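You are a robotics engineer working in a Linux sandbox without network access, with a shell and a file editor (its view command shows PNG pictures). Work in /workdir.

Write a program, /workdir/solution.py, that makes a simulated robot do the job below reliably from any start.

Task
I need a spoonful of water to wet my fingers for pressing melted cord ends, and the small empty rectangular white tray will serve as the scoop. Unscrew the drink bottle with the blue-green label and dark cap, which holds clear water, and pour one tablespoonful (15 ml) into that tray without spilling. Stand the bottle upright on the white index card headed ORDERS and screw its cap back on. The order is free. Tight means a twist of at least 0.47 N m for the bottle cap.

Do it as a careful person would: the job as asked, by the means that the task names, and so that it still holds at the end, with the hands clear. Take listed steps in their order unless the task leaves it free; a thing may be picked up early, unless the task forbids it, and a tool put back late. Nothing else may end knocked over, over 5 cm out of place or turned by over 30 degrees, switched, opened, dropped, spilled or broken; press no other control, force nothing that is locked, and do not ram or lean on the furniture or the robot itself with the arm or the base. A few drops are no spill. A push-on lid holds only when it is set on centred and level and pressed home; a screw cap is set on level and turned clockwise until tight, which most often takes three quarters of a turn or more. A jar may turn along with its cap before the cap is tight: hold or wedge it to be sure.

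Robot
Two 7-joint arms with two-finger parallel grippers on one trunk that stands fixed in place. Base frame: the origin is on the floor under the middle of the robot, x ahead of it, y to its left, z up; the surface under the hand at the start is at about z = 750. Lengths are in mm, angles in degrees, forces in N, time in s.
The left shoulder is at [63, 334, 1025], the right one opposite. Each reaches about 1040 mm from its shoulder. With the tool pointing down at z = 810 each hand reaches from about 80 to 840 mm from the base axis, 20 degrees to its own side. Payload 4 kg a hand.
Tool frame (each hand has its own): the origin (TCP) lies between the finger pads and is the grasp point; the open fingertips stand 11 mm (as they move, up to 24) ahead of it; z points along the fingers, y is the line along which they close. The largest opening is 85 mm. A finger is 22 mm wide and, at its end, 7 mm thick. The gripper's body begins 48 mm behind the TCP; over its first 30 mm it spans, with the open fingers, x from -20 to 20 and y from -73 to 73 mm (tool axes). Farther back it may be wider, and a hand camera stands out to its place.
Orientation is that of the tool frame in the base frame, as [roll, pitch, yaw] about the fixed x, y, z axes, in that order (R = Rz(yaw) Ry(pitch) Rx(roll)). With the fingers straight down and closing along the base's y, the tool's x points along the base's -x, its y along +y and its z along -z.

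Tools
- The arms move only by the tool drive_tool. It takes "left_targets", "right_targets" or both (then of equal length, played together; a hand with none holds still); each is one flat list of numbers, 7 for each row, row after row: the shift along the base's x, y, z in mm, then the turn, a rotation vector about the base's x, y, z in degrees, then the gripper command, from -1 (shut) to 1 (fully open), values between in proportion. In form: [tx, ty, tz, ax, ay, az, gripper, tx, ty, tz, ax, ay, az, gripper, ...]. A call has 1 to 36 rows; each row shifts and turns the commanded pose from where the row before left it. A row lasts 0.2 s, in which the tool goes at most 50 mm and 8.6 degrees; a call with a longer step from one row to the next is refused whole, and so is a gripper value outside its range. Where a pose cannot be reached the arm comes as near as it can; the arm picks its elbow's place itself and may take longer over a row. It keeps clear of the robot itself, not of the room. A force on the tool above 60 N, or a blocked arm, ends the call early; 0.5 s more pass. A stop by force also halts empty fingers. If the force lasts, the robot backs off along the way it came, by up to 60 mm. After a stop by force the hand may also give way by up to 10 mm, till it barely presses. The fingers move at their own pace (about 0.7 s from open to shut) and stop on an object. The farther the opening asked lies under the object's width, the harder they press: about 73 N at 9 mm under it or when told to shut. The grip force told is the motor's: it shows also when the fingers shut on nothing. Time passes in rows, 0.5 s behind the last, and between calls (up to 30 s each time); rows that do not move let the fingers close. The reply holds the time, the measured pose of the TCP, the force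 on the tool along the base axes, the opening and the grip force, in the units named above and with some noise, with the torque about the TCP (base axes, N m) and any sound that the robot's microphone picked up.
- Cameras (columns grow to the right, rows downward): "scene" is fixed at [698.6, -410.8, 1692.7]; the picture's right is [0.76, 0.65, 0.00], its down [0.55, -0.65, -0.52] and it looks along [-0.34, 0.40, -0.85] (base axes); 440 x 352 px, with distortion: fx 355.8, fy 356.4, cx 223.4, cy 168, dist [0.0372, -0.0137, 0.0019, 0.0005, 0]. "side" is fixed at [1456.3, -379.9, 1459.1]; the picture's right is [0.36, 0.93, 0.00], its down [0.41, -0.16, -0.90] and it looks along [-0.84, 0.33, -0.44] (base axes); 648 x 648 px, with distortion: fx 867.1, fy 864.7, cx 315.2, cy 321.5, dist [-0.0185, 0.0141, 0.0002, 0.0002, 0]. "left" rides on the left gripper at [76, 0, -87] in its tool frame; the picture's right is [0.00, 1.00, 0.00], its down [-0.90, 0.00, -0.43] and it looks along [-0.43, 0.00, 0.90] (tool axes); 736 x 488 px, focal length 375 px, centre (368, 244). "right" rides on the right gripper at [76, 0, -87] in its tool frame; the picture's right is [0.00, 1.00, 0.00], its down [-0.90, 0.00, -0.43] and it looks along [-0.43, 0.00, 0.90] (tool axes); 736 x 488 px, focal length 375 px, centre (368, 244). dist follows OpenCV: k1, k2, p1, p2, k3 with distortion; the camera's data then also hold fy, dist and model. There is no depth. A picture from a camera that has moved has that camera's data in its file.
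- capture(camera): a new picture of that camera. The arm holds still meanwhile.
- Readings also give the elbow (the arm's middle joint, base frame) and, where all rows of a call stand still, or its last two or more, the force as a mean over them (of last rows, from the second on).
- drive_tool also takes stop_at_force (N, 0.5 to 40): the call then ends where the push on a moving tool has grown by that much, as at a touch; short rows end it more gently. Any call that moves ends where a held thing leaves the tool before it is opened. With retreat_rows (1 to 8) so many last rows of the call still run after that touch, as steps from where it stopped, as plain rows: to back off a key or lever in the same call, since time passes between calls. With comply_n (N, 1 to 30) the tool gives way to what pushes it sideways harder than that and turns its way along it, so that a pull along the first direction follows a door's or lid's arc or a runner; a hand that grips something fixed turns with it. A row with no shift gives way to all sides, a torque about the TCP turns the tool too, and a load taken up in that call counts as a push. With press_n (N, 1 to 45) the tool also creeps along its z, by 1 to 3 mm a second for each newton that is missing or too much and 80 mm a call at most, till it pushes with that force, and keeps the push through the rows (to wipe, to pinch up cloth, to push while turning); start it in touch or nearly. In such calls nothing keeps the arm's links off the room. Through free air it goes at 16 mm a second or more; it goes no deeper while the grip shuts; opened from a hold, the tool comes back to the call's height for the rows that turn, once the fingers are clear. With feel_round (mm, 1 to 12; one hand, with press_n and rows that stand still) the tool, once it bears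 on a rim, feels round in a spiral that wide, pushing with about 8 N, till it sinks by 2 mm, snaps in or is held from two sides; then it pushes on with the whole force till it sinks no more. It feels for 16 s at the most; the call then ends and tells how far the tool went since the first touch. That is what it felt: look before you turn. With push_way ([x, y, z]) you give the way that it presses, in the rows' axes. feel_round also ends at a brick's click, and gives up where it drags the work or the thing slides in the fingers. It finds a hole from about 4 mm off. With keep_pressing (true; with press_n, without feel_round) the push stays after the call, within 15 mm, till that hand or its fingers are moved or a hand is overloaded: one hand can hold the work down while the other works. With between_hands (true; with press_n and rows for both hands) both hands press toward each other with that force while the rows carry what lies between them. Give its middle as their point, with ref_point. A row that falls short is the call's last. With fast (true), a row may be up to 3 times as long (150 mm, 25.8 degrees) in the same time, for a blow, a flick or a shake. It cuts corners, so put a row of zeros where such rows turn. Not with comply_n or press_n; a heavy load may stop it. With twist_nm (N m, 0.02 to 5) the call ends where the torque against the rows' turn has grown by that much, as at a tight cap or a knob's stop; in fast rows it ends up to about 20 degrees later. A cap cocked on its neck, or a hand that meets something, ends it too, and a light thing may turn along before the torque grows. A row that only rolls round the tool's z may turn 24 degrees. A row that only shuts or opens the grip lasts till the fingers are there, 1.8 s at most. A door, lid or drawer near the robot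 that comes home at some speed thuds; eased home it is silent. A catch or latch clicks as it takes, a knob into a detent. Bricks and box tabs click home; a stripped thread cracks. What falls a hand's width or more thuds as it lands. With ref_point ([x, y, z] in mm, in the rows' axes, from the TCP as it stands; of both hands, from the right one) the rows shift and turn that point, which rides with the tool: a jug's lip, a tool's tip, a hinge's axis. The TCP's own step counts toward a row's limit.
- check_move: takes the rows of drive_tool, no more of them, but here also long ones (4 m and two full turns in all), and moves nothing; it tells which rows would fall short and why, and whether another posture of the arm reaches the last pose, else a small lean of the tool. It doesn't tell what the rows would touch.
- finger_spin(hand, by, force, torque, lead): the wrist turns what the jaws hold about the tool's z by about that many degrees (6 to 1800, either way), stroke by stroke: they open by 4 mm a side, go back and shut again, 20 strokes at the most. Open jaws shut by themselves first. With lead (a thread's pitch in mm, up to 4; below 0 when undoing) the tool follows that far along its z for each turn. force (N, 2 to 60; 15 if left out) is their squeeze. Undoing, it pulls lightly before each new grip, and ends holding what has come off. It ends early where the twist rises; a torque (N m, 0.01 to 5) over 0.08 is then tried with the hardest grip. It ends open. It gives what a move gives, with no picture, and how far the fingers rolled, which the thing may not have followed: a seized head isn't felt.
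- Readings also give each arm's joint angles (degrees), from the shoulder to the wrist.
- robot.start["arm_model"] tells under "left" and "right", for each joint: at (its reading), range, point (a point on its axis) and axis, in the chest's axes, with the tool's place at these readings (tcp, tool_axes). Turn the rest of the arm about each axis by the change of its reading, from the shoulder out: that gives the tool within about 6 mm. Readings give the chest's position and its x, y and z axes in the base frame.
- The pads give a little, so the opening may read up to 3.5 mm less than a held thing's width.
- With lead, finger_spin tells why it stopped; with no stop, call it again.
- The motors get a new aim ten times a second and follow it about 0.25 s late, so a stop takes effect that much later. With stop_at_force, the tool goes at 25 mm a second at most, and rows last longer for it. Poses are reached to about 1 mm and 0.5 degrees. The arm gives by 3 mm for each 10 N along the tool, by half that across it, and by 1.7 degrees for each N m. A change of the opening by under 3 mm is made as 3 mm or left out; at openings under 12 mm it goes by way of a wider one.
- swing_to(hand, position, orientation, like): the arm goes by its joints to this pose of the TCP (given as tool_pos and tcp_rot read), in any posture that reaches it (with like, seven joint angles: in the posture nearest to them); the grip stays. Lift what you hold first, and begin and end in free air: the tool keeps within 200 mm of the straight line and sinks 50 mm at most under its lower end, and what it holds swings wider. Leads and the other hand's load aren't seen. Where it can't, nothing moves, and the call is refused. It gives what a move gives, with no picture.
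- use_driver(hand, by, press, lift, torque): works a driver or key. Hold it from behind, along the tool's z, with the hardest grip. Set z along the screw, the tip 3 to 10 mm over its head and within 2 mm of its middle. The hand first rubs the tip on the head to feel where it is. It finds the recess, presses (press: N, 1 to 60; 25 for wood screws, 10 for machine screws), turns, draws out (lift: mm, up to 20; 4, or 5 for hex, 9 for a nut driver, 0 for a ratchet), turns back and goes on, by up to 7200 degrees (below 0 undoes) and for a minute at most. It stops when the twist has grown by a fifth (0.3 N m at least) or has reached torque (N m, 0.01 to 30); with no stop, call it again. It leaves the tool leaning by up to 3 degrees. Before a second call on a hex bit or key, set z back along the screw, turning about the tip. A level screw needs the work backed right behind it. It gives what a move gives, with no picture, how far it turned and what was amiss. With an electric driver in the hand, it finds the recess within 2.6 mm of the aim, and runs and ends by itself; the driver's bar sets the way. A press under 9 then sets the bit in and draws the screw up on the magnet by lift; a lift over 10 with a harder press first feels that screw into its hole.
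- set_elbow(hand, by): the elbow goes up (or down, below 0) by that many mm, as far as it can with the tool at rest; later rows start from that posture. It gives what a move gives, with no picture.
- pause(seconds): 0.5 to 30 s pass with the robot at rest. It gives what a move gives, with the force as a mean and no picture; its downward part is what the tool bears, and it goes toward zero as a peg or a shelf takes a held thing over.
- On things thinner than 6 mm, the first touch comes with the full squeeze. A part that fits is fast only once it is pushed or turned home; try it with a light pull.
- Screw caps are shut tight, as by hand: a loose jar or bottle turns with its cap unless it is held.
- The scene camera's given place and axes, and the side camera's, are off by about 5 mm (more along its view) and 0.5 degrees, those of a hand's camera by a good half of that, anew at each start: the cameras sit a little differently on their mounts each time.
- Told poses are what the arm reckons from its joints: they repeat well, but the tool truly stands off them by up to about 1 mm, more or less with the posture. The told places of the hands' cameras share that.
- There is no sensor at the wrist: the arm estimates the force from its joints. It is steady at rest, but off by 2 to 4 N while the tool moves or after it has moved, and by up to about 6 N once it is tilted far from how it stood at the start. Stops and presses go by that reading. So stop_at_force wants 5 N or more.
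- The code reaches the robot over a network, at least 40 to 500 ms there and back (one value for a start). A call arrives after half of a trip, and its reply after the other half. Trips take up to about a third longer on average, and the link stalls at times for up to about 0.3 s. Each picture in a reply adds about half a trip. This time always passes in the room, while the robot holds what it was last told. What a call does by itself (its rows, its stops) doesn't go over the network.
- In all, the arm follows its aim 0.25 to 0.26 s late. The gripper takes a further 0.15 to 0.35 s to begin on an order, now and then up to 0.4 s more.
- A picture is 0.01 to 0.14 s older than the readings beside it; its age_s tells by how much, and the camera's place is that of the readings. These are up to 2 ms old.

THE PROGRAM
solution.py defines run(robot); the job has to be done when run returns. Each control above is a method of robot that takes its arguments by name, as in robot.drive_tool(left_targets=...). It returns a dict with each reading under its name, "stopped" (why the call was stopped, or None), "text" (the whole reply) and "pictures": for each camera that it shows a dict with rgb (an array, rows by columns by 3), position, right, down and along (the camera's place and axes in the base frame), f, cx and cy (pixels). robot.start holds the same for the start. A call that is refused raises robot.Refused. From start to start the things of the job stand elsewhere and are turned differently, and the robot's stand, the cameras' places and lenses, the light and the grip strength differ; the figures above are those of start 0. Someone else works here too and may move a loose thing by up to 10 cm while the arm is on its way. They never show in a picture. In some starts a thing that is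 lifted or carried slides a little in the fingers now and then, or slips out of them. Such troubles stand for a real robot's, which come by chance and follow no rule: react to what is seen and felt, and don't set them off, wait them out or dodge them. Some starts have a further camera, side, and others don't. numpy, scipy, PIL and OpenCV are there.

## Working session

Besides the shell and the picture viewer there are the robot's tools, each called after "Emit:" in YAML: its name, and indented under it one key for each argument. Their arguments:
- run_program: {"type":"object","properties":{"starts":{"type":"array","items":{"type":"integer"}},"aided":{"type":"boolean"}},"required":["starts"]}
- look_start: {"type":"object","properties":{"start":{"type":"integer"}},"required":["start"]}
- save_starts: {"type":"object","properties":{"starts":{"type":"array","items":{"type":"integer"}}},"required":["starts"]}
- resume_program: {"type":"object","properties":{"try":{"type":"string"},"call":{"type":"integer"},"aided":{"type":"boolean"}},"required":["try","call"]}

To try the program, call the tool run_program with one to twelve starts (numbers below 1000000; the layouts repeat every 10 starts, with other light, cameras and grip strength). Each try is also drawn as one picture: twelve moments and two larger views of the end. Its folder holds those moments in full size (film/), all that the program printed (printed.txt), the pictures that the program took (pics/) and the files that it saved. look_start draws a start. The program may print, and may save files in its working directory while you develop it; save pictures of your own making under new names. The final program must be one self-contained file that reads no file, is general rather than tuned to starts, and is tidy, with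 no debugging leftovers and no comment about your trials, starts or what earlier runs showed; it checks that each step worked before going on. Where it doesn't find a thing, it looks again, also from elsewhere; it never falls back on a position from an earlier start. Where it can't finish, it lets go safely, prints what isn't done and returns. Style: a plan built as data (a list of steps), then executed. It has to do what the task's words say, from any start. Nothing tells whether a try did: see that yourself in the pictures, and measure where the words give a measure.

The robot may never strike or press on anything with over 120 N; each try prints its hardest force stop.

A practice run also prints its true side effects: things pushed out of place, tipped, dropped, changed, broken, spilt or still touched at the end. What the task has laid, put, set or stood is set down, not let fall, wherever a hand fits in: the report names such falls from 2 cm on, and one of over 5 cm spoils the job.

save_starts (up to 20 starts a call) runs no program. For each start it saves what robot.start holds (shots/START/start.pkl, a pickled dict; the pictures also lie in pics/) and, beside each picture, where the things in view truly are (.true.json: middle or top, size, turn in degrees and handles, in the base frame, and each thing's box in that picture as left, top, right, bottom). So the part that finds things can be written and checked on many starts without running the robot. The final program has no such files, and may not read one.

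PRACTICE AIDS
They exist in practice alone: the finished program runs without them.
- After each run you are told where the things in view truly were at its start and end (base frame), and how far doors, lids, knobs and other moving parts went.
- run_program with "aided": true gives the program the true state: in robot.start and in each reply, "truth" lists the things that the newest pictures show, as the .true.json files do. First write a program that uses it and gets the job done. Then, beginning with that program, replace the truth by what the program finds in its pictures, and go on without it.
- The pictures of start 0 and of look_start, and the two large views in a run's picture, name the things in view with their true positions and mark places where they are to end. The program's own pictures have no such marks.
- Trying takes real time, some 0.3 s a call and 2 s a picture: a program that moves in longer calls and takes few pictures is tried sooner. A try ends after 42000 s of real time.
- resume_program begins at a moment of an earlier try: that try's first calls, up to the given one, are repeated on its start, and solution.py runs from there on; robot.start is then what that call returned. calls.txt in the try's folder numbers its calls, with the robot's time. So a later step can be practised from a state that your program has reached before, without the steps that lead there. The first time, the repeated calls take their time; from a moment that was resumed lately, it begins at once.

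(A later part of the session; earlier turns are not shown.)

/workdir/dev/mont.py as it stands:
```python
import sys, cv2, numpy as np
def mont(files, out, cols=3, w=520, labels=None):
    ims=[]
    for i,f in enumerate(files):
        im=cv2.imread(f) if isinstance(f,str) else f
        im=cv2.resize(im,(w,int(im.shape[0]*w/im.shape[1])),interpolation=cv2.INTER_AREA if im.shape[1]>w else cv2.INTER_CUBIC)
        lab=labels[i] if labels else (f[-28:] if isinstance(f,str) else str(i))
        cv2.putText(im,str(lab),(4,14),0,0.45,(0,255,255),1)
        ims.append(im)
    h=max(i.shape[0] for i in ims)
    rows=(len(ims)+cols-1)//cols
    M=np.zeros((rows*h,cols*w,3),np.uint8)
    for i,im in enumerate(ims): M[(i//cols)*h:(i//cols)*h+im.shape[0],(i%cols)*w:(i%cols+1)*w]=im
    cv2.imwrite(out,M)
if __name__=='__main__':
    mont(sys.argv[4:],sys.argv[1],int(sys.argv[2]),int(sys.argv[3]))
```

```bash
cd /workdir && cat src/30_arm.py src/40_hands.py src/45_flow.py
```

```text
# ---------------------------------------------------------------- arms and their paths

GRIP_HEIGHT, GRIP_PITCH, STAND_OFF, SWING_RISE = 80.0, 8.0, 160.0, 240.0
CARRY_HEIGHT, POUR_HEIGHT, HAND_CLEARANCE = 30.0, 26.0, 11.0

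# Balls round the hand and wrist, in tool axes: x, y, z, radius.
HAND_BALLS = np.array([[0, 44, 2, 13], [0, -44, 2, 13], [0, 56, -45, 18], [0, -56, -45, 18],
                       [0, 45, -85, 24], [0, -45, -85, 24], [0, 0, -100, 45], [-42, 0, -118, 24],
                       [78, 0, -92, 26], [62, 28, -165, 24], [62, -28, -165, 24],
                       [0, 0, -165, 48], [0, 0, -235, 46], [0, 0, -310, 58]], float)


class ArmModel:
    """The kinematics of one arm, from the description given at the start."""

    def __init__(self, told, chest):
        self.rest = np.array(told["at"])
        self.axis = np.array(told["axis"]) / np.linalg.norm(told["axis"], axis=1)[:, None]
        self.point = np.array(told["point"]) + chest
        self.low, self.high = np.array(told["range"]).T
        self.tcp = np.array(told["tcp"]) + chest
        self.tool = Rotation.from_matrix(np.array(told["tool_axes"]).T).as_matrix()

    def facing(self, place):
        return azimuth_of(place[:2] - self.point[0, :2])

    def stretch(self, place):
        return np.linalg.norm(place[:2] - self.point[0, :2])

    def forward(self, joints):
        axes, shift, points, directions = np.eye(3), np.zeros(3), [], []
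        for axis, point, change in zip(self.axis, self.point, joints - self.rest):
            points.append(axes @ point + shift)
            directions.append(axes @ axis)
            axes = axes @ turn(axis * change)
            shift = points[-1] - axes @ point
        return axes @ self.tcp + shift, axes @ self.tool, np.array(points), np.array(directions)

    def solve(self, pose, joints, rounds=40):
        """Joint angles near the given ones that reach pose, or None."""
        joints = np.array(joints, float)
        for _ in range(rounds):
            position, axes, points, directions = self.forward(joints)
            miss = np.append((pose[0] - position) / 300, cv2.Rodrigues(pose[1] @ axes.T)[0])
            slopes = np.vstack([np.cross(directions, position - points).T / 300, directions.T])
            inverse = slopes.T @ np.linalg.inv(slopes @ slopes.T + 1e-4 * np.eye(6))
            away = -0.25 * ((2 * joints - self.low - self.high) / (self.high - self.low)) ** 7
            change = inverse @ miss + away - inverse @ (slopes @ away)
            change /= max(1.0, abs(change).max() / 0.4)
            joints = np.clip(joints + np.degrees(change), self.low, self.high)
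            if abs(change).max() < 0.01 and np.linalg.norm(miss) < 0.01:
                break
        return joints if np.linalg.norm(miss) < 0.01 else None

    def ease(self, joints):
        """How much room a posture leaves: degrees to the nearest stop, less for a low elbow."""
        elbow = self.forward(joints)[2][3]
        return min(np.min(joints - self.low), np.min(self.high - joints), (elbow[2] - TABLE - 200) / 4)

    def posture(self, pose):
        """The easiest elbow-up joint angles for pose, or None."""
        wrist = pose[0] - 310 * pose[1][:, 2] - self.point[1]
        facing = azimuth_of(wrist) * self.axis[0, 2]
        wrists = ((0, 70),) if pose[1][2, 2] < -0.7 else ((80, -50), (0, -50), (-80, -50))
        found = [self.solve(pose, [facing, 40, 0, 100, twist, bend, roll])
                 for twist, bend in wrists for roll in (0, -100, 100)]
        return max((q for q in found if q is not None and q[1] > -60), key=self.ease, default=None)

    def track(self, poses, joints):
        """The least ease along a path, or -1 where it cannot be followed."""
        least = self.ease(joints)
        for pose in poses:
            joints = self.solve(pose, joints, 12)
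            if joints is None:
                return -1.0
            least = min(least, self.ease(joints))
        return least


def hand_balls(pose):
    return np.column_stack([pose[0] + HAND_BALLS[:, :3] @ pose[1].T, HAND_BALLS[:, 3]])


def room_between(balls, others):
    gaps = np.linalg.norm(balls[:, None, :3] - others[:, :3], axis=-1) - balls[:, None, 3] - others[:, 3]
    return gaps.min()


def room_from_clutter(balls, clutter):
    """The least gap from balls to the table or to the clutter, taken as posts 95 mm high."""
    above = balls[:, 2] - TABLE
    across = np.linalg.norm(balls[:, None, :2] - clutter, axis=-1).min(axis=1, initial=1e3)
    return min(np.min(above - balls[:, 3]) + 20, np.min(np.hypot(across, np.maximum(above - 95, 0)) - balls[:, 3]))


def side_grip(bottle, azimuth, back=0.0, raised=0.0):
    return at_height(bottle, GRIP_HEIGHT + raised) - heading(azimuth) * back, tool_axes(azimuth, GRIP_PITCH)


def from_above(place, height, azimuth):
    return at_height(place, height), tool_axes(azimuth, 90)


def looking_at(place, level, height, azimuth, slant=10.0):
    """A pose whose camera, at height, sees what is at that level clear of the fingers, slanting along azimuth."""
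    axes = tool_axes(azimuth, 80 - slant)
    camera = at_height(place, height) - np.tan(np.radians(slant)) * (height - level) * heading(azimuth)
    return camera - axes @ CAMERA_IN_TOOL, axes


def smooth(count):
    return (1 - np.cos(np.linspace(0, np.pi, count + 1)[1:])) / 2


def blend(start, end, shares):
    spin = turn_between(start[1], end[1])
    return [(start[0] + (end[0] - start[0]) * s, turn(spin * s) @ start[1]) for s in shares]


def plan_grip(arm, bottle, clutter):
    """The azimuth from which the left hand takes the bottle, and its posture high above the stand-off."""
    options = []
    for azimuth in range(-110, -10, 10):
        poses = [side_grip(bottle, azimuth, back) for back in (STAND_OFF, STAND_OFF / 2, 0)]
        low = arm.posture(poses[0])
        joints = None if low is None else arm.solve(side_grip(bottle, azimuth, STAND_OFF, SWING_RISE), low)
        if joints is not None:
            room = min(room_from_clutter(hand_balls(pose), clutter) for pose in poses)
            score = min(arm.track(poses, joints), 22) + 2 * min(room, 25) - 0.1 * abs(azimuth + 75)
            options.append((score, azimuth, joints))
    if not options:
        raise Failed("the bottle is out of the left hand's reach")
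    return max(options, key=lambda option: option[0])[1:]


class Pour:
    """The poses of the hand that carries the bottle from where it stands and tips it over the tray.
    The mouth points along toward; the bottle is turned by spin about its own axis on the way."""

    def __init__(self, grip, foot, tray, toward, spin):
        self.grip, self.foot, self.toward, self.spin = grip, foot, toward, spin
        self.target = at_height(tray, 0) - 10 * heading(toward)
        self.height = POUR_HEIGHT
        balls = hand_balls(self.pose(90))
        self.height += max(0.0, TABLE + HAND_CLEARANCE - np.min(balls[:, 2] - balls[:, 3]))

    def bottle(self, tilt, share=1.0):
        """The bottle's foot and turn at a tilt, with that share of the way to the tray behind it."""
        way, rad = heading(self.toward), np.radians(tilt)
        lean = turn(np.cross(UP, way) * tilt)
        low = CARRY_HEIGHT + (self.height - CARRY_HEIGHT) * share
        foot = self.target - lean @ (BOTTLE_HEIGHT * UP + MOUTH_RADIUS * way)
        middle = (1 - share) * self.foot + share * (foot + GRIP_HEIGHT * lean[:, 2])
        foot = middle - GRIP_HEIGHT * lean[:, 2]
        foot[2] = TABLE + low + BOTTLE_RADIUS * np.sin(rad) - 150 * min(np.cos(rad), 0)
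        return foot, lean @ turn(UP * self.spin * share)

    def pose(self, tilt, share=1.0):
        foot, lean = self.bottle(tilt, share)
        return foot + lean @ (self.grip[0] - self.foot), lean @ self.grip[1]

    def approach(self, tilt, count):
        return [self.pose(tilt * s, min(1.0, s * 1.15)) for s in smooth(count)]

    def balls(self, tilt, share=1.0):
        foot, lean = self.bottle(tilt, share)
        body = [[*(foot + lean[:, 2] * h), r] for h, r in ((25, 40), (75, 38), (130, 38), (165, 30), (190, 22))]
        return np.vstack([hand_balls(self.pose(tilt, share)), body])


def watch_poses(tray, toward):
    """Poses from which the right hand's camera looks down into the tray from before the bottle's mouth."""
    for swerve in (0, -20, 20):
        for side in (90, -90):
            azimuth = toward + swerve + side
            camera = at_height(tray, 225) + 120 * heading(toward + swerve) + 50 * heading(azimuth)
            axes = tool_axes(azimuth, 90)
            yield camera - axes @ CAMERA_IN_TOOL, axes


def plan_pours(arms, joints, grip, foot, tray, clutter):
    """Ways to pour, the best first, each with the right hand's pose for watching. A hand that lies
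    across the way of pouring is preferred: with one finger over the other, a slip hardly tips the bottle."""
    options = []
    for toward in range(-195, 46, 15):
        watches = [(pose, arms["right"].posture(pose)) for pose in watch_poses(tray, toward)
                   if np.cos(np.radians(azimuth_of(pose[1][:, 0]))) > -0.75]
        watches = [(pose, q) for pose, q in watches if q is not None]
        for aside in (-78, -60, -35, 35, 60, 78):
            spin = (toward + aside - azimuth_of(grip[1][:, 2]) + 180) % 360 - 180
            if abs(spin) > 80 or not watches:
                continue
            pour = Pour(grip, foot, tray, toward, spin)
            swept = np.vstack([pour.balls(92 * s, min(1.0, 1.15 * s)) for s in np.linspace(0, 1, 6)])
            room = room_from_clutter(swept, clutter)
            ease = arms["left"].track(pour.approach(93, 7), joints)
            for k, (watch, q) in enumerate(watches):
                apart = room_between(hand_balls(watch), swept)
                score = (min(ease, 25) + 2 * min(room, 30) + 0.5 * min(apart, 70) + 0.5 * min(arms["right"].ease(q), 30)
                         - 0.08 * abs(spin) + 0.6 * abs(aside) - 0.5 * k)
                if ease > 3 and apart > 25:
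                    options.append((score, pour, watch))
    options.sort(key=lambda option: -option[0])
    return [option[1:] for option in options]


# ---------------------------------------------------------------- driving the robot

HANDS = ("left", "right")
OPEN = 85.0
MOST_ROWS = 36


class Hands:
    """The robot's controls, in terms of poses: (position, axes) of a tool."""

    def __init__(self, robot):
        self.robot = robot
        self.state = robot.start
        chest = np.array(robot.start["chest position"])
        self.arms = {hand: ArmModel(robot.start["arm_model"][hand], chest) for hand in HANDS}
        self.aim = {hand: self.pose(hand) for hand in HANDS}
        self.opening = {hand: OPEN for hand in HANDS}
        self.camera_error = {hand: np.zeros(6) for hand in HANDS}

    def call(self, name, **arguments):
        try:
            reply = getattr(self.robot, name)(**arguments)
        except self.robot.Refused as refusal:
            raise Failed(f"{name} was refused: {refusal}") from refusal
        if "left_tool_pos" in reply:
            self.state = reply
        return reply

    def read(self, hand, name):
        return np.array(self.state[f"{hand}_{name}"], float)

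    def pose(self, hand):
        return self.read(hand, "tool_pos"), Rotation.from_euler("xyz", self.read(hand, "tcp_rot"), True).as_matrix()

    def look(self, hand):
        return View(self.call("capture", camera=hand)["pictures"][hand], self.camera_error[hand])

    def rows(self, hand, poses):
        rows, last = [], self.aim[hand]
        for pose in poses:
            rows += [*(pose[0] - last[0]), *turn_between(last[1], pose[1]), 2 * self.opening[hand] / OPEN - 1]
            last = pose
        return [float(value) for value in rows]

    def follow(self, hand, poses, **options):
        """Go through the poses, one in each row. Returns why the hand stopped early, or None."""
        for first in range(0, len(poses), MOST_ROWS):
            part = poses[first:first + MOST_ROWS]
            stopped = self.call("drive_tool", **{f"{hand}_targets": self.rows(hand, part)}, **options)["stopped"]
            here = self.pose(hand)
            astray = np.linalg.norm(here[0] - part[-1][0]) > 12 or np.linalg.norm(turn_between(here[1], part[-1][1])) > 5
            self.aim[hand] = here if stopped or astray or "press_n" in options else part[-1]
            if stopped or astray:
                return stopped or "it fell short"
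        return None

    def can_follow(self, hand, poses):
        return "short" not in self.call("check_move", **{f"{hand}_targets": self.rows(hand, poses)})["text"]

    def line(self, hand, pose, speed):
        """Rows to pose at a peak speed in mm a row."""
        start = self.aim[hand]
        effort = max(np.linalg.norm(pose[0] - start[0]) / speed,
                     np.linalg.norm(turn_between(start[1], pose[1])) / min(8, speed / 4))
        return blend(start, pose, smooth(int(1.6 * effort) + 1)) + [pose]

    def go(self, hand, pose, speed=45.0, opening=None):
        if opening is not None:
            self.opening[hand] = opening
        stopped = self.follow(hand, self.line(hand, pose, speed))
        if stopped:
            raise Failed(f"the {hand} hand did not get to {np.round(pose[0])}: {stopped}")

    def shift(self, hand, by, speed=45.0):
        self.go(hand, (self.aim[hand][0] + by, self.aim[hand][1]), speed)

    def trim(self, hand, pose):
        """Take out what is left between the hand and pose."""
        for _ in range(3):
            here, aim = self.pose(hand), self.aim[hand]
            miss, twist = pose[0] - here[0], turn_between(here[1], pose[1])
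            if np.linalg.norm(miss) < 0.6 and np.linalg.norm(twist) < 0.35:
                return
            self.follow(hand, blend(aim, (aim[0] + 0.8 * miss, turn(0.8 * twist) @ aim[1]), [0.5, 1, 1]))

    def lower(self, hand, by, force=6.0):
        """Sink by at most so much; tells whether something was met."""
        position, axes = self.aim[hand]
        steps = np.linspace(0, by, int(by / 1.5) + 2)[1:]
        return bool(self.follow(hand, [(position - UP * s, axes) for s in steps], stop_at_force=force))

    def grip(self, hand, opening):
        self.opening[hand] = opening
        self.follow(hand, [self.aim[hand]] * 4)

    def swing(self, hand, pose, joints=None):
        joints = self.arms[hand].posture(pose) if joints is None else joints
        if joints is None:
            raise Failed(f"{np.round(pose[0])} is out of the {hand} arm's reach")
        stopped = self.call("swing_to", hand=hand, position=pose[0].tolist(), like=joints.tolist(),
                            orientation=Rotation.from_matrix(pose[1]).as_euler("xyz", True).tolist())["stopped"]
        self.aim[hand] = self.pose(hand)
        if stopped:
            raise Failed(f"the {hand} arm did not get to {np.round(pose[0])}: {stopped}")
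        self.go(hand, pose)

    def travel(self, hand, pose):
        """Go to a pose high over the table: straight where the joints allow it, else by a swing."""
        arm, path = self.arms[hand], self.line(hand, pose, 45.0)
        if arm.track(path[::3] + [pose], self.read(hand, "joint angles")) < 10 or self.follow(hand, path):
            self.swing(hand, pose)

    def spin(self, hand, **arguments):
        reply = self.call("finger_spin", hand=hand, **arguments)
        self.aim[hand] = self.pose(hand)
        return reply["stopped"] or ""


# ---------------------------------------------------------------- dosing

SPOONFUL, SHORT_BY = 15.0, 1.4
REST_TILT = 84.5
WET_SHARES = np.linspace(0, 1, 51)
PUDDLE_ML = 11.4 * WET_SHARES + 7.2 * WET_SHARES ** 3


class Flow:
    """Reckons what the sips have given. A sip's yield grows steeply with its tilt past an onset.
    The water in the bottle tells the onset roughly; each measurement narrows the belief in it."""

    STEEPNESS, DEGREES_PER_ML = 0.65, 0.035

    def __init__(self, in_bottle):
        offsets = np.arange(-5, 5, 0.02)
        self.onsets = 90.55 - 0.05 * (in_bottle - 170) + offsets
        self.belief = (1 + (offsets / 0.6) ** 2) ** -2
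        self.totals = np.zeros(len(offsets))
        self.gauged, self.seen, self.expected = 0.0, 0.0, np.argmax(self.belief)

    def tilt_for(self, amount, k):
        return self.onsets[k] + self.DEGREES_PER_ML * self.totals[k] + self.STEEPNESS * np.log(amount)

    def next_tilt(self):
        """The tilt of the next sip, or None when it is time to gauge the bottle. Whatever the puddle
        seems to show, the sips may not give much more than the last gauging leads one to expect."""
        best = np.argmax(self.belief)
        missing = SPOONFUL - 0.3 - max(self.totals[best], self.seen)
        allowed = self.gauged + 1.4 * (SPOONFUL - self.gauged) - self.totals[self.expected]
        if min(missing, allowed) < 0.8:
            return None
        amount = min(missing, max(0.6 * missing, 2.5), 1.5 + self.totals[best], 4.0)
        return min(self.tilt_for(amount, best), self.tilt_for(allowed, self.expected))

    def weigh(self, amount, doubt):
        self.belief *= (1 + ((self.totals - amount) / (2 * doubt)) ** 2) ** -2.5
        self.belief /= self.belief.max()

    def sipped(self, tilt):
        self.totals += np.minimum(np.exp((tilt - self.tilt_for(1.0, slice(None))) / self.STEEPNESS), 40)

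    def saw(self, share):
        """Take in the share of the tray's floor that has got wet since the last gauging."""
        share += np.interp(self.gauged, PUDDLE_ML, WET_SHARES)
        self.seen = max(self.seen, np.interp(share, WET_SHARES, PUDDLE_ML))
        self.weigh(self.seen, 0.4 + 0.06 * self.seen)

    def gauge(self, amount):
        """Take in how much is missing from the bottle. A new grip blurs the onset a little."""
        self.weigh(amount, 0.6)
        self.belief = ndimage.gaussian_filter1d(self.belief, 8)
        self.gauged = self.seen = self.totals[:] = max(amount, 0.0)
        self.expected = np.argmax(self.belief)
```

```bash
cd /workdir && cat src/50_job.py && cat dev/build.sh dev/cal.py dev/logger.py dev/load.py
```

```text
# ---------------------------------------------------------------- the job

HOLD_OPENINGS, HOLD_FORCES = (61.5, 60.2, 59.0, 58.0, 57.0), (21.0, 30.0, 38.0)
CAP_GRIP_HEIGHT, CAP_CLEAR_OPENING, CAP_CARRY_OPENING = 211.0, 62.0, 35.0
THREAD_LEAD, TIGHT_TORQUE = 3.0, 0.75
TRAVEL_HEIGHT, FULL_STRETCH = 300.0, 645.0
PARKED = {"left": from_above((420, 430), 380, 0), "right": from_above((420, -400), 380, 0)}

SPOONFUL = 15.0
REST_TILT, FIRST_TILT, LAST_TILT, TILT_STEP = 84.5, 87.6, 97.0, 0.8


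class Job:
    """The steps of the job, and what is known of the things on the table."""

    def __init__(self, robot):
        self.hands = Hands(robot)
        self.bottle = self.tray = self.card = self.clutter = None
        self.azimuth = self.grip = self.pour = None
        self.hold = 0

    # -- looking

    def survey(self):
        hands = self.hands
        views = [(hand, View(hands.state["pictures"][hand])) for hand in HANDS]
        for hand, y in (("left", 270), ("right", -130)):
            hands.swing(hand, from_above((480, y), 400, 0))
            views.append((hand, hands.look(hand)))
        for hand, y, side in (("left", 270, 1), ("right", -130, -1)):
            for pose in (from_above((400, y), 330, -88 * side), from_above((470, y - 40 * side), 420, 88 * side)):
                hands.travel(hand, pose)
                views.append((hand, hands.look(hand)))
        hands.camera_error = mounting_errors(views)
        views = [view for _, view in views]
        self.bottle, self.tray, self.card = (self.agreed(name, find, views[2:]) for name, find in
                                             (("bottle", find_bottle), ("tray", find_tray), ("card", find_card)))
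        self.clutter = find_clutter(views, [(BOTTLE_BODY, self.bottle), (TRAY_BODY, self.tray), (CARD_SHAPE, self.card)])

    def agreed(self, name, find, views):
        """The place on which the views agree best; where none shows the thing, the hands search the table."""
        found = [place for place in map(find, views) if place is not None]
        if found:
            return min(found, key=lambda place: sum(np.linalg.norm(place[:2] - other[:2]) for other in found))
        for hand, other, spot in (("left", "right", (430, 280)), ("right", "left", (430, -150)), ("right", "left", (480, 50))):
            self.park(other)
            try:
                return self.locate(hand, name, find, np.array(spot))
            except Failed:
                continue
        raise Failed(f"the {name} is nowhere to be seen")

    def locate(self, hand, name, find, last, level=0.0):
        """Look for a thing from above where it last was, then at a slant from several sides."""
        hands, arm = self.hands, self.hands.arms[hand]
        lean = 1 if arm.stretch(last) > 430 else -1
        self.rise(hand)
        for height, swerve, slant in ((410, 0, 10 * lean), (450, 0, 25 * lean), (450, 65, 28), (450, -65, 28), (500, 0, 10)):
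            try:
                hands.travel(hand, looking_at(last, level, height, arm.facing(last) + swerve, slant))
            except Failed:
                continue
            place = find(hands.look(hand))
            if place is not None:
                return place
        raise Failed(f"the {name} is no longer to be seen")

    def locate_card(self):
        def find(view):
            return find_card(view.covered_by(placed(BOTTLE_BODY, self.bottle)))

        self.card = self.locate("left", "card", find, self.card)

    def locate_bottle(self, hand):
        self.bottle = self.locate(hand, "bottle", lambda view: find_bottle(view, self.bottle), self.bottle, CAP_TOP)

    def bottle_is_still_there(self, hand):
        place = find_bottle(self.hands.look(hand), self.bottle)
        if place is None or np.linalg.norm(place - self.bottle) > 8:
            return False
        self.bottle = place
        return True

    def rise(self, hand):
        position, axes = self.hands.aim[hand]
        if position[2] < TABLE + TRAVEL_HEIGHT - 15:
            self.hands.go(hand, (at_height(position, TRAVEL_HEIGHT), axes), 30)

    def park(self, hand):
        self.rise(hand)
        self.hands.travel(hand, PARKED[hand])

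    # -- holding the bottle

    def take_bottle(self):
        hands = self.hands
        self.park("left")
        for _ in range(4):
            self.locate_bottle("right")
            self.azimuth, joints = plan_grip(hands.arms["left"], self.bottle, self.clutter)
            hands.swing("left", side_grip(self.bottle, self.azimuth, STAND_OFF, SWING_RISE), joints)
            if self.close_in() and self.squeeze() and self.bottle_is_still_there("right"):
                return
            self.back_out()
        raise Failed("the left hand got no hold of the bottle")

    def close_in(self):
        for back, speed in ((STAND_OFF, 30), (100, 25), (55, 25), (0, 12)):
            if not self.bottle_is_still_there("right"):
                return False
            self.hands.go("left", side_grip(self.bottle, self.azimuth, back), speed)
            if back <= 55:
                self.hands.trim("left", side_grip(self.bottle, self.azimuth, back))
        return self.bottle_is_still_there("right")

    def squeeze(self, force=HOLD_FORCES[0]):
        """Close the left hand no farther than that force needs, since the bottle is thin."""
        hands = self.hands
        for self.hold in range(self.hold, len(HOLD_OPENINGS)):
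            hands.grip("left", 68)
            hands.grip("left", HOLD_OPENINGS[self.hold])
            if hands.read("left", "gripper_force") > force:
                break
        self.grip = hands.pose("left")
        return self.holds_bottle()

    def holds_bottle(self):
        return self.hands.read("left", "gripper_force") > 8 and self.hands.read("left", "width") > self.hands.opening["left"] + 1

    def back_out(self):
        hands = self.hands
        hands.grip("left", OPEN)
        position, axes = hands.aim["left"]
        behind = (at_height(self.bottle, 0) - position) @ heading(self.azimuth)
        hands.shift("left", -heading(self.azimuth) * max(STAND_OFF - behind, 0), 20)
        hands.go("left", (at_height(hands.aim["left"][0], GRIP_HEIGHT + SWING_RISE), axes))
        self.grip = None

    def set_down(self, grip):
        """Lower the held bottle onto the table, let it settle upright and hold it again."""
        hands = self.hands
        hands.go("left", (grip[0] + 14 * UP, grip[1]), 10)
        hands.lower("left", 28)
        hands.grip("left", OPEN)
        hands.go("left", grip, 10)
        if not self.squeeze():
            raise Failed("the bottle is no longer in the left hand")

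    def bring_within_reach(self):
        """Move the bottle, if need be, to a free spot where either hand can reach its cap from above."""
        hands = self.hands
        if all(arm.stretch(self.bottle) < FULL_STRETCH for arm in hands.arms.values()):
            return
        spots = [spot for spot in table_grid((380, -120), (560, 130), 10).reshape(-1, 3)[:, :2]
                 if all(arm.stretch(spot) < FULL_STRETCH - 25 for arm in hands.arms.values())]
        self.tray = self.locate("right", "tray", find_tray, self.tray)
        things = np.vstack([placed(TRAY_RIM, self.tray)[:, :2], self.tray[:2], self.clutter])
        spot = min(spots, key=lambda spot: np.linalg.norm(spot - self.bottle)
                   - 10 * min(np.linalg.norm(things - spot, axis=1).min(), BOTTLE_RADIUS + 35))
        grip = self.grip[0] + np.append(spot - self.bottle, 0), self.grip[1]
        hands.shift("left", CARRY_HEIGHT * UP, 10)
        hands.go("left", (grip[0] + CARRY_HEIGHT * UP, grip[1]), 20)
        self.set_down(grip)
        self.bottle = spot
        self.locate_bottle("right")

    # -- the cap

    def reach_for_cap(self, hand):
        """Put the open fingers round the cap; tells whether the bottle stayed where it was."""
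        hands = self.hands
        facing = hands.arms[hand].facing(self.bottle)
        hands.go(hand, from_above(self.bottle, CAP_TOP + 42, facing), 30, CAP_CLEAR_OPENING)
        if not self.bottle_is_still_there(hand):
            return False
        hands.go(hand, from_above(self.bottle, CAP_GRIP_HEIGHT, facing), 10)
        hands.trim(hand, from_above(self.bottle, CAP_GRIP_HEIGHT, facing))
        return True

    def holds_cap(self, hand):
        return abs(self.hands.read(hand, "width") - 2 * CAP_RADIUS) < 4 and self.hands.read(hand, "gripper_force") > 8

    def unscrew(self):
        hands = self.hands
        for force in HOLD_FORCES:
            if hands.read("left", "gripper_force") < force - 4:
                self.squeeze(force)
            if self.reach_for_cap("right"):
                outcome = hands.spin("right", by=-720, force=30, torque=2.0, lead=-THREAD_LEAD)
                if "come off" in outcome and self.holds_cap("right"):
                    hands.opening["right"] = 0.0
                    return hands.shift("right", 30 * UP, 8)
                hands.grip("right", CAP_CLEAR_OPENING)
            self.locate_bottle("right")
        raise Failed("the cap did not come off")

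    def set_cap_on(self):
        """Set the cap level on the neck and feel for its seat; tells whether it went down over the neck."""
        hands = self.hands
        facing = hands.arms["right"].facing(self.bottle)
        grip = self.azimuth, hands.read("left", "width")
        self.bottle = self.locate("right", "bottle's neck", lambda view: find_neck(view, self.bottle, *grip),
                                  self.bottle, CAP_TOP)
        held = cap_in_hand(hands.look("right"), hands.pose("right"))
        if held is None or not self.holds_cap("right"):
            raise Failed("the cap is no longer in the right hand")
        top, lean = held
        lean *= abs(lean) > 3
        foot = top + turn([0, lean, 0])[:, 2] * (CAP_TOP - CAP_FOOT)
        axes = tool_axes(facing, 90) @ turn([0, -lean, 0])
        over = at_height(self.bottle, BOTTLE_HEIGHT + 6) - axes @ foot, axes
        hands.go("right", (over[0] + 15 * UP, axes), 25)
        hands.go("right", over, 8)
        hands.trim("right", over)
        hands.follow("right", [hands.aim["right"]] * 3, press_n=10, feel_round=5, push_way=[0, 0, -1])
        position, axes = hands.pose("right")
        foot = position + axes @ foot
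        if foot[2] > TABLE + BOTTLE_HEIGHT - 4.5:
            return False
        self.bottle = foot[:2]
        return True

    def screw_on(self):
        hands = self.hands
        if not any(self.set_cap_on() for _ in range(3)):
            raise Failed("the cap would not go over the neck")
        hands.grip("right", CAP_CLEAR_OPENING)
        for force in HOLD_FORCES:
            if hands.read("left", "gripper_force") < force - 4:
                self.squeeze(force)
            self.locate_bottle("right")
            if self.reach_for_cap("right"):
                outcome = hands.spin("right", by=900, force=30, torque=TIGHT_TORQUE, lead=THREAD_LEAD)
                hands.grip("right", CAP_CLEAR_OPENING)
                if "rose to the torque" in outcome:
                    return
        raise Failed("the cap did not get tight")

    # -- pouring

    def watch_tray(self):
        """Choose a way to pour and put the right hand's camera over the tray."""
        hands = self.hands
        for _ in range(3):
            self.tray = self.locate("right", "tray", find_tray, self.tray)
            ways = plan_pours(hands.arms, hands.read("left", "joint angles"), self.grip,
                              at_height(self.bottle, 0), self.tray, self.clutter)
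            for pour, watch in ways[:6]:
                try:
                    self.rise("right")
                    hands.travel("right", (at_height(watch[0], TRAVEL_HEIGHT), watch[1]))
                    hands.go("right", watch, 35)
                except Failed:
                    continue
                if check_tray(hands.look("right"), self.tray) is None:
                    break
                if hands.can_follow("left", [pour.pose(0, 0)] + pour.approach(95, 12)):
                    return pour
        raise Failed("no way was found to tip the bottle over the tray")

    def sip(self, peak):
        """Tip the bottle to peak for a moment, and back to where nothing flows."""
        shares = np.concatenate([smooth(7), [1, 1], 1 - smooth(6), [0, 0]])
        stopped = self.hands.follow("left", [self.pour.pose(REST_TILT + (peak - REST_TILT) * s) for s in shares])
        if stopped or not self.holds_bottle():
            raise Failed(f"the bottle did not follow the left hand ({stopped})")

    def pour_spoonful(self):
        hands = self.hands
        for _ in range(3):
            self.pour = self.watch_tray()
            hands.go("left", self.pour.pose(0, 0), 10)
            if hands.follow("left", self.pour.approach(REST_TILT, 35) + [self.pour.pose(REST_TILT)]):
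                raise Failed("the left hand did not get to the tray")
            view = hands.look("right")
            tray = check_tray(view, self.tray)
            if tray is not None:
                return self.dose(tray, view)
            self.stand_bottle()
        raise Failed("the tray did not stay in its place")

    def dose(self, tray, view):
        puddle, peak, poured = Puddle(tray, view), FIRST_TILT, 0.0
        while peak < LAST_TILT:
            self.sip(peak)
            view = self.hands.look("right")
            before, poured = poured, puddle.millilitres(view)
            if poured > SPOONFUL - 0.8:
                return
            if poured < 0.1:
                puddle = Puddle(tray, view)
                peak += TILT_STEP
            else:
                wanted = min(SPOONFUL - poured, 3.0)
                peak += np.clip(0.2 * (wanted - 0.55 * (poured - before)), -0.3, 0.6)
        raise Failed(f"only about {poured:.0f} ml came out")

    def stand_bottle(self):
        if self.pour is not None:
            pour, self.pour = self.pour, None
            self.hands.follow("left", pour.approach(REST_TILT, 30)[::-1] + [pour.pose(0, 0)])
            self.set_down(self.grip)

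    # -- the card

    def carry_to_card(self):
        hands = self.hands
        self.park("right")
        self.back_out()
        self.locate_card()
        for _ in range(4):
            self.locate_bottle("left")
            if self.reach_for_cap("left"):
                hands.grip("left", CAP_CARRY_OPENING)
                self.carry()
                hands.grip("left", CAP_CLEAR_OPENING)
                self.locate_bottle("left")
                self.locate_card()
                if np.linalg.norm(self.bottle - self.card[:2]) < 10:
                    return
        raise Failed("the bottle does not stand on the card")

    def carry(self):
        hands = self.hands
        way = np.linspace(self.bottle, self.card[:2], 40)
        lift = 38 if np.linalg.norm(way - self.tray[:2], axis=1).min() < 125 else 18
        hands.shift("left", lift * UP, 10)
        facing = hands.arms["left"].facing(self.card)
        hands.go("left", from_above(self.card, CAP_GRIP_HEIGHT + lift, facing), 25)
        hands.lower("left", lift + 14)
        self.bottle = self.card[:2]

    def clear_hands(self):
        for hand in HANDS:
            self.park(hand)


# Each step: its name, what it does, and the step without which it cannot be done.
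PLAN = [
    ("find the bottle, the tray and the card", Job.survey, None),
    ("take hold of the bottle", Job.take_bottle, Job.survey),
    ("bring the cap within reach", Job.bring_within_reach, Job.take_bottle),
    ("unscrew the cap", Job.unscrew, Job.bring_within_reach),
    ("pour a tablespoonful into the tray", Job.pour_spoonful, Job.unscrew),
    ("stand the bottle up again", Job.stand_bottle, Job.unscrew),
    ("screw the cap on tight", Job.screw_on, Job.stand_bottle),
    ("stand the bottle on the card", Job.carry_to_card, Job.screw_on),
    ("clear the hands", Job.clear_hands, Job.carry_to_card),
]


def run(robot):
    job, done = Job(robot), {None}
    for name, step, needed in PLAN:
        try:
            if needed not in done:
                raise Failed("an earlier step failed")
            step(job)
            done.add(step)
        except Failed as reason:
            print(f"Not done: {name}: {reason}")
#!/bin/bash
cd /workdir; cat src/[1-5]*.py "$@" > solution.py; python3 -c "import runpy; runpy.run_path('solution.py')"

def _dump(self):
    H=self.hands; mark('final')
    t=self.locate('right','tray',find_tray,self.tray); opts=[]
    for k in range(4):
        az=t[2]+90*k; d=(60 if k%2==0 else 42.5)-1
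        for flip in (90,-90):
            P=(at_height(t,30)-d*heading(az),tool_axes(az+flip,90)); q=H.arms['right'].posture(P)
            if q is None: continue
            path=[(P[0]+UP*(25+110*s)+60*s*heading(az)*0,turn(np.cross(UP,heading(az))*105*s)@P[1]) for s in smooth(24)]
            opts.append((H.arms['right'].track(path[::3],q)-0.1*abs(q[6]),P,path,q))
    _,P,path,q=max(opts,key=lambda o:o[0])
    H.opening['right']=30; H.swing('right',(P[0]+UP*200,P[1]),q); H.go('right',P,20); H.grip('right',0); H.shift('right',UP*25,8)
    print('dump',H.follow('right',path+[path[-1]]*12)); mark('dumped'); H.look('right')
def _rng(self): return np.random.default_rng(int(abs(self.hands.robot.start['left_tool_pos'][0])*10))
def _maybe_dump(self):
    if self._dump: _dump(self)
PLAN.append(('dump',_maybe_dump,Job.unscrew))
Job._dump=False
_check=check_tray
def check_tray(view,guess):
    place,support=fit_ridge(view,TRAY_RIM,guess,6,2.0); print('check_tray %.2f'%support,np.round(place-guess,1))
    return place if support>0.3 else None
def _dose2(self,tray,view):
    rng=_rng(self); more=int(rng.choice([1,2,3,3,4,5])); self._dump=rng.random()<0.55
    print('MORE',more,'dump',self._dump,'toward',self.pour.toward,'spin %.0f'%self.pour.spin,'h %.0f'%self.pour.height); print('sips')
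    mark('dry'); view=self.hands.look('right'); self.hands.look('left')
    puddle,peak,poured=Puddle(tray,view),FIRST_TILT,0.0
    while peak<LAST_TILT and more>0:
        self.sip(peak); mark('sip %.2f'%peak)
        before,poured=poured,puddle.millilitres(self.hands.look('right')); _OUT[-1]+=' %.2f:%.1f'%(peak,poured)
        if max(before,poured)>6.5 or self._late: self._late=True; more-=1; peak+=0.12
        elif poured<0.25: peak+=TILT_STEP
        else: peak+=0.05*(poured-before)+np.clip(0.25*(2.2-(poured-before)),-0.4,0.5)
    mark('wet'); self.hands.look('left')
Job._late=False
Job.dose=_dose2
_stand=Job.stand_bottle
def _stand2(self):
    _stand(self); mark('after'); self.hands.look('right')
PLAN[:]=[(n,_stand2 if s is _stand else s,_stand2 if d is _stand else d) for n,s,d in PLAN]
_close=Job.close_in
def _close2(self):
    go=self.hands.go
    def go2(hand,pose,*a,**k):
        go(hand,pose,*a,**k)
        if np.linalg.norm(pose[0][:2]-self.bottle)>80: mark('level0'); self.hands.look('left'); mark('close')
    self.hands.go=go2
    try: return _close(self)
    finally: self.hands.go=go
Job.close_in=_close2
_back=Job.back_out
def _back2(self):
    H=self.hands; H.grip('left',OPEN)
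    for b in (100,160): H.go('left',side_grip(self.bottle,self.azimuth,b),20); mark('level1'); H.look('left')
    mark('card')
    _back(self)
Job.back_out=_back2

import pickle as _pk, builtins as _bi, traceback as _tb
_LOG=[]; _TAG=['']; _OUT=[]
def mark(t): _TAG[0]=t
def print(*a):
    _OUT.append(' '.join(str(x) for x in a))
class _Proxy:
    def __init__(s,r): s._r=r; s.start=r.start; s.Refused=r.Refused; s.n=0; s.last=r.start; s.calls=[]
    def __getattr__(s,name):
        f=getattr(s._r,name)
        def g(**k):
            s.n+=1
            out=f(**k)
            if 'left_tool_pos' in out: s.last=out
            s.calls.append((s.n,name,k,{a:b for a,b in out.items() if a!='pictures'}))
            if name=='capture':
                c=k['camera']; p=dict(out['pictures'][c]); p.update(tag=_TAG[0],n=s.n,cam=c,read={a:b for a,b in s.last.items() if a not in('pictures','text','arm_model')}); _LOG.append(p)
            return out
        return g
_run=run
def run(robot):
    p=_Proxy(robot)
    for c in ('left','right'):
        if c in robot.start['pictures']:
            q=dict(robot.start['pictures'][c]); q.update(tag='start',n=0,cam=c,read={a:b for a,b in robot.start.items() if a not in('pictures','text')}); _LOG.append(q)
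    try: _run(p)
    except Exception: print(_tb.format_exc()[-900:]); _bi.print('EXC',_tb.format_exc()[-200:])
    finally:
        for q in _LOG: q['rgb']=cv2.imencode('.png',np.ascontiguousarray(q['rgb']))[1]
        for k in range(0,len(_LOG),30): _pk.dump(_LOG[k:k+30],open('log%03d.pkl'%k,'wb'))
        _pk.dump(p.calls,open('calls.pkl','wb')); open('out.txt','w').write('\n'.join(_OUT)+'\n')
def _tagged(name,f):
    def g(self,*a,**k):
        mark(name); r=f(self,*a,**k); H=self.hands
        if name in _TRACE: print('%s t=%.0f -> %s | bottle %s L %.1f/%.0f R %.1f/%.0f'%(name,H.state['t'],r if isinstance(r,(bool,np.bool_)) else '',None if self.bottle is None else np.round(self.bottle,1),H.read('left','width'),H.read('left','gripper_force'),H.read('right','width'),H.read('right','gripper_force')))
        return r
    return g
_TRACE=['close_in','squeeze','set_cap_on','reach_for_cap','watch_tray','carry']
for _n in _TRACE: setattr(Job,_n,_tagged(_n,getattr(Job,_n)))
_TRACE+=[s.__name__ for _,s,_ in PLAN]
_W={s:_tagged(s.__name__,s) for _,s,_ in PLAN}; _W[None]=None
PLAN[:]=[(n,_W[s],_W[d]) for n,s,d in PLAN]
_spin=Hands.spin
def _spin2(self,hand,**k):
    r=_spin(self,hand,**k); t=self.state['text']; print('spin',k['by'],r,'|',' '.join(t[t.find('fingers rolled'):].split()[2:5]),'z',self.pose(hand)[0][2]-TABLE); return r
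Hands.spin=_spin2
import pickle,glob,sys,numpy as np
sys.path.insert(0,'/workdir/dev')
from mont import mont
for f in sorted(glob.glob('/workdir/src/[1-4]*.py')): exec(compile(open(f).read(),f,'exec'))
import os
def load(run,keep=None):
    d=glob.glob('/workdir/runs/%s'%run)[0]
    L=[p for f in sorted(glob.glob(d+'/log*.pkl')) for p in pickle.load(open(f,'rb'))]
    for p in L:
        if np.ndim(p['rgb'])<3: p['rgb']=cv2.imdecode(p['rgb'],1)
    f=d+'/err.pkl'
    if os.path.exists(f): E=pickle.load(open(f,'rb'))
    else:
        E=mounting_errors([(p['cam'],View(p)) for p in L[:8]]); pickle.dump(E,open(f,'wb'))
    if keep: L=[p for p in L if keep(p)]
    for p in L:
        p['v']=View(p,E[p['cam']])
        p['pose']={h:(np.array(p['read'][h+'_tool_pos']),Rotation.from_euler('xyz',p['read'][h+'_tcp_rot'],True).as_matrix()) for h in HANDS}
    try:
        C={n:o for n,_,_,o in pickle.load(open(d+'/calls.pkl','rb'))}
        for p in L:
            T={}
            for t in C.get(p['n'],p['read']).get('truth',[]):
                if 'centre' in t and t['centre'][0]<800: T.setdefault(t['name'],t)
            p['T']=T
    except Exception as e: print(e)
    return L
def draw(v,pts,im,s=1,col=(0,0,255),org=(0,0)):
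    for q in v.project(pts): cv2.circle(im,tuple(np.round(((q-org+0.5)*s-0.5)*8).astype(int)),6,col,-1,cv2.LINE_AA,3)
```

```bash
cd /workdir && cat tmp/sim.py tmp/fit.py dev/tplan.py dev/lev.py dev/pud.py dev/sub.py dev/calls.py tmp/slips.py; ls runs; nproc; free -g
```

```text
exec(open('src/10_head.py').read()); exec(open('src/45_flow.py').read())
rng=np.random.default_rng(0)
def one(off=0.25,blind=False):
    on=90.55+rng.normal(0,off); f=Flow(170+rng.normal(0,1)); V=0; film=np.exp(rng.normal(0,0.07)); n=0; lb=rng.normal(0,0.7)
    for r in range(6):
        o=on+rng.normal(0,0.1); s0=np.interp(V/film,PUDDLE_ML,WET_SHARES)
        while (t:=f.next_tilt()) is not None:
            f.sipped(t); n+=1; V+=min(np.exp((t-o-0.035*V)/0.65+rng.normal(0,0.15)),20)
            f.saw(0 if blind else max(0,np.interp(V/film*np.exp(rng.normal(0,0.08)),PUDDLE_ML,WET_SHARES)-s0+abs(rng.normal(0,0.02))))
        f.gauge(V+lb+rng.normal(0,0.4))
        if f.gauged>SPOONFUL-SHORT_BY: break
    return V,r+1,n
for k in ((0.25,False),(0.8,False),(0.25,True)):
    R=np.array([one(*k) for _ in range(1500)]); print(k,np.percentile(R[:,0],[0.5,5,50,95,99.5]).round(1),np.bincount(R[:,1].astype(int))[1:],R[:,2].mean().round(1))
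import pickle,numpy as np
from scipy import optimize
np.set_printoptions(precision=4,suppress=True,linewidth=200)
D=pickle.load(open('tmp/shares.pkl','rb'))
H=pickle.load(open('tmp/H.pkl','rb'))
dump={'69':25.3,'67':20.3}
K=list(D)
def vol(h,dip): return 4.0*(h+sum(dip*max(0,1-abs(h-c)/4) for c in(30.5,50.5)))
def sim(x,i,peaks):
    V=0;o=[]
    for p in peaks:
        V+=2.5*np.exp((p-x[7+i]-x[2]*V)/x[1]); o.append(V)
    return np.array(o)
def res(x,show=False):
    r=[x[0]-2.5,(x[5]-3)*30,(x[2]-0.05)/0.03,(x[6]-0.6)/0.3]
    for i,s in enumerate(K):
        peaks,sh=D[s]; sh=np.array(sh); V=sim(x,i,peaks)
        est=x[3]*sh+x[4]*sh**x[5]; ok=(sh<0.97)&(sh>0.035)
        if s=='65': ok[-2]=False
        r+=list(((est-V)/(0.4+0.06*est))[ok])
        lv=None
        if H[s][1]: lv=vol(H[s][0],x[6])-vol(H[s][1],x[6]); r.append((lv-V[-1])/0.7)
        if s in dump: r.append((dump[s]-V[-1])/0.6)
        if show: print(s,"level",lv and round(lv,1),"model %.1f"%V[-1],"pud-model",(est-V)[ok].round(1))
    return np.array(r)
x0=[2.5,0.7,0.05,14,4,3,0.6]+[92.3-0.18*(H[s][0]-37) for s in K]
f=optimize.least_squares(res,x0); print(f.x[:7],f.cost); res(f.x,True)
print(np.polyfit([vol(H[s][0],0.55)-170 for s in K],f.x[7:],1,full=True)[:2])
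import pickle,json,glob,sys,time
exec(''.join(open(f).read() for f in ('src/10_head.py','src/20_see.py','src/30_arm.py')))
np.set_printoptions(precision=0,suppress=True,linewidth=200)
for s in range(10):
    t0=time.time()
    d=pickle.load(open(f'shots/{s}/start.pkl','rb'))
    A=[t for f in glob.glob(f'shots/{s}/pics/*.true.json') for t in json.load(open(f))['things'] if 'size' in t and t['centre'][0]<800]
    th={t['name']:t for t in A}
    c=np.vstack([np.zeros((0,2))]+[circle(21,0,10)[:,:2]+t['centre'][:2] for t in A if 'shaker' in t['name']])
    arms={h:ArmModel(d['arm_model'][h],np.array(d['chest position'])) for h in ('left','right')}
    B=np.array(th['sports drink bottle']['centre'][:2]); T=np.array(th['bead tray']['centre'][:2])
    az,q=plan_grip(arms['left'],B,c); g=side_grip(B,az); qg=arms['left'].solve(g,q)
    o=plan_pours(arms,qg,g,at_height(B,0),T,c); p,w=o[0]
    qq=qg
    for P in p.approach(90,12): qq=arms['left'].solve(P,qq)
    pts=arms['left'].forward(qq)[2]
    print(s,'az',az,'toward',p.toward,'spin',round(p.spin),'aside',round(az+p.spin-p.toward),'h',round(p.height),'ease',round(arms['left'].track(p.approach(93,7),qg)),'room',round(room_from_clutter(p.balls(90),c)),'apart',round(room_between(hand_balls(w),p.balls(90))),'watch',round(azimuth_of(w[1][:,0])),w[0],'q',qq,'wrist',pts[5],len(o),round(time.time()-t0,1))
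exec(open('/workdir/dev/load.py').read())
def level_views(s,run='010'):
    f='/workdir/tmp/lv%s_%s.pkl'%(run,s)
    L=load(run+'_start%s'%s,lambda p:p['tag'].startswith('level') and p['cam']=='left'); out=[]
    for p in L:
        if 'sports drink bottle' not in p['T'] or abs(p['pose']['left'][0][2]-830)>10: continue
        b=np.array(p['T']['sports drink bottle']['centre'][:2]); d=np.linalg.norm(p['pose']['left'][0][:2]-b)
        if d>40: out.append((p['tag'],int(round(d,-1)),b,p['v']))
    return sorted(out,key=lambda o:o[:2])
exec(open('/workdir/dev/load.py').read())
def series(run):
    L=load(run,lambda p:p['cam']=='right' and (p['tag'].startswith(('sip','dry','after','watch'))))
    k=[i for i,p in enumerate(L) if p['tag']=='dry'][0]
    clean=L[k-2]; S=[p for p in L[k:] if p['tag']!='after']; after=[p for p in L if p['tag']=='after'][0]
    t=S[0]['T']['bead tray']; t=fit_ridge(S[0]['v'],TRAY_RIM,np.array([*t['centre'][:2],t['yaw']],float),6,2.0)[0]
    return clean,S,after,t
def flat(v,t,z=2.5,step=0.5,img=None):
    g=table_grid((-70,-52),(70,52),step)-UP*(TABLE-z)
    return v.sample(v.project(placed(g,t)),v.rgb if img is None else img)
def cached(s):
    d=pickle.load(open('/workdir/tmp/pud%s.pkl'%s,'rb')); V=[View(p,d['err']) for p in d['pics']]
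    return d['t'],d['peaks'],V[0],V[1:-1],V[-1]
def sub(path,pairs):
    s=open(path).read()
    for a,b in pairs:
        if isinstance(a,tuple):
            i=s.index(a[0]); j=s.index(a[1],i) if a[1] else len(s); s=s[:i]+b+s[j:]
        else:
            assert a in s,a; s=s.replace(a,b)
    open(path,'w').write(s)
import pickle,sys,glob,numpy as np
d=glob.glob('/workdir/runs/%s'%sys.argv[1])[0]
C=pickle.load(open(d+'/calls.pkl','rb')); a,b=int(sys.argv[2]),int(sys.argv[3])
for n,name,k,o in C:
    if not a<=n<=b: continue
    h='left' if 'left_targets' in k or k.get('hand')=='left' or k.get('camera')=='left' else 'right'
    s='%d %s %s'%(n,name[:7],h[0])
    if h+'_targets' in k:
        r=np.reshape(k[h+'_targets'],(-1,7)); s+=' rows %d sum %s'%(len(r),r[:,:6].sum(0).round().astype(int))
    if h+'_tool_pos' in o: s+=' t%.0f %s %s w%.1f/%.0f F%s'%(o['t'],np.round(o[h+'_tool_pos'],1),np.round(o[h+'_tcp_rot']).astype(int),o[h+'_width'],o[h+'_gripper_force'],np.round(o[h+'_wrist_force']).astype(int))
    if len(sys.argv)>4 and h+'_joint angles' in o: s+=' q%s'%np.round(o[h+'_joint angles']).astype(int)
    if o.get('stopped'): s+=' STOP '+o['stopped']
    extra=[l for l in o['text'].split('\n') if not l.startswith(('t:','left','right','chest','stopped','truth'))and l.strip()]
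    if name!='capture' and extra: s+=' | '+' / '.join(extra)[:260]
    print(s)
import pickle,sys,glob,numpy as np
from scipy.spatial.transform import Rotation as R
for d in sys.argv[1:]:
    C=pickle.load(open(d+'/calls.pkl','rb'))
    last=None; rows=[]
    for n,name,k,o in C:
        if 'left_tool_pos' in o: last=o
        if name=='capture' and last['left_gripper_force']>8 and last['left_width']>55:
            T={t['name']:t for t in o.get('truth',[]) if 'centre' in t and t['centre'][0]<800}
            b=T.get('sports drink bottle')
            if not b: continue
            A=R.from_euler('xyz',last['left_tcp_rot'],True).as_matrix()
            up=A@np.array([np.cos(np.radians(8)),0,-np.sin(np.radians(8))])
            rows.append((n,last['t'],*((np.array(b['centre'])-last['left_tool_pos'])@A),b['tilt']-np.degrees(np.arccos(up[2])),b['tilt']))
    r=np.array(rows); out=[]
    for i in range(1,len(r)):
        dd=r[i,2:6]-r[i-1,2:6]
        if np.linalg.norm(dd[:3])>1.9 or abs(dd[3])>1.6: out.append('n%d t%.0f(dt%.0f) tilt%d d%s'%(r[i,0],r[i,1],r[i,1]-r[i-1,1],r[i,6],np.round(dd,1)))
    w=r[r[:,6]>60]
    print(d[-2:],'pour t',w[[0,-1],1].round() if len(w) else '','tilt err first/last',w[[0,-1],5].round(1) if len(w) else '','\n   '+'\n   '.join(out))
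002_start0
003_start0
004_start0
005_start0
006_start21
006_start22
006_start23
006_start24
006_start26
006_start27
007_start31
007_start36
007_start38
008_start40
008_start41
008_start43
008_start45
008_start46
009_start50
009_start51
009_start52
009_start53
009_start54
009_start55
009_start57
009_start58
009_start59
010_start60
010_start61
010_start62
010_start63
010_start64
010_start65
010_start66
010_start67
010_start68
010_start69
2
               total        used        free      shared  buff/cache   available
Mem:               3           0           3           0           0           3
Swap:              0           0           0
```

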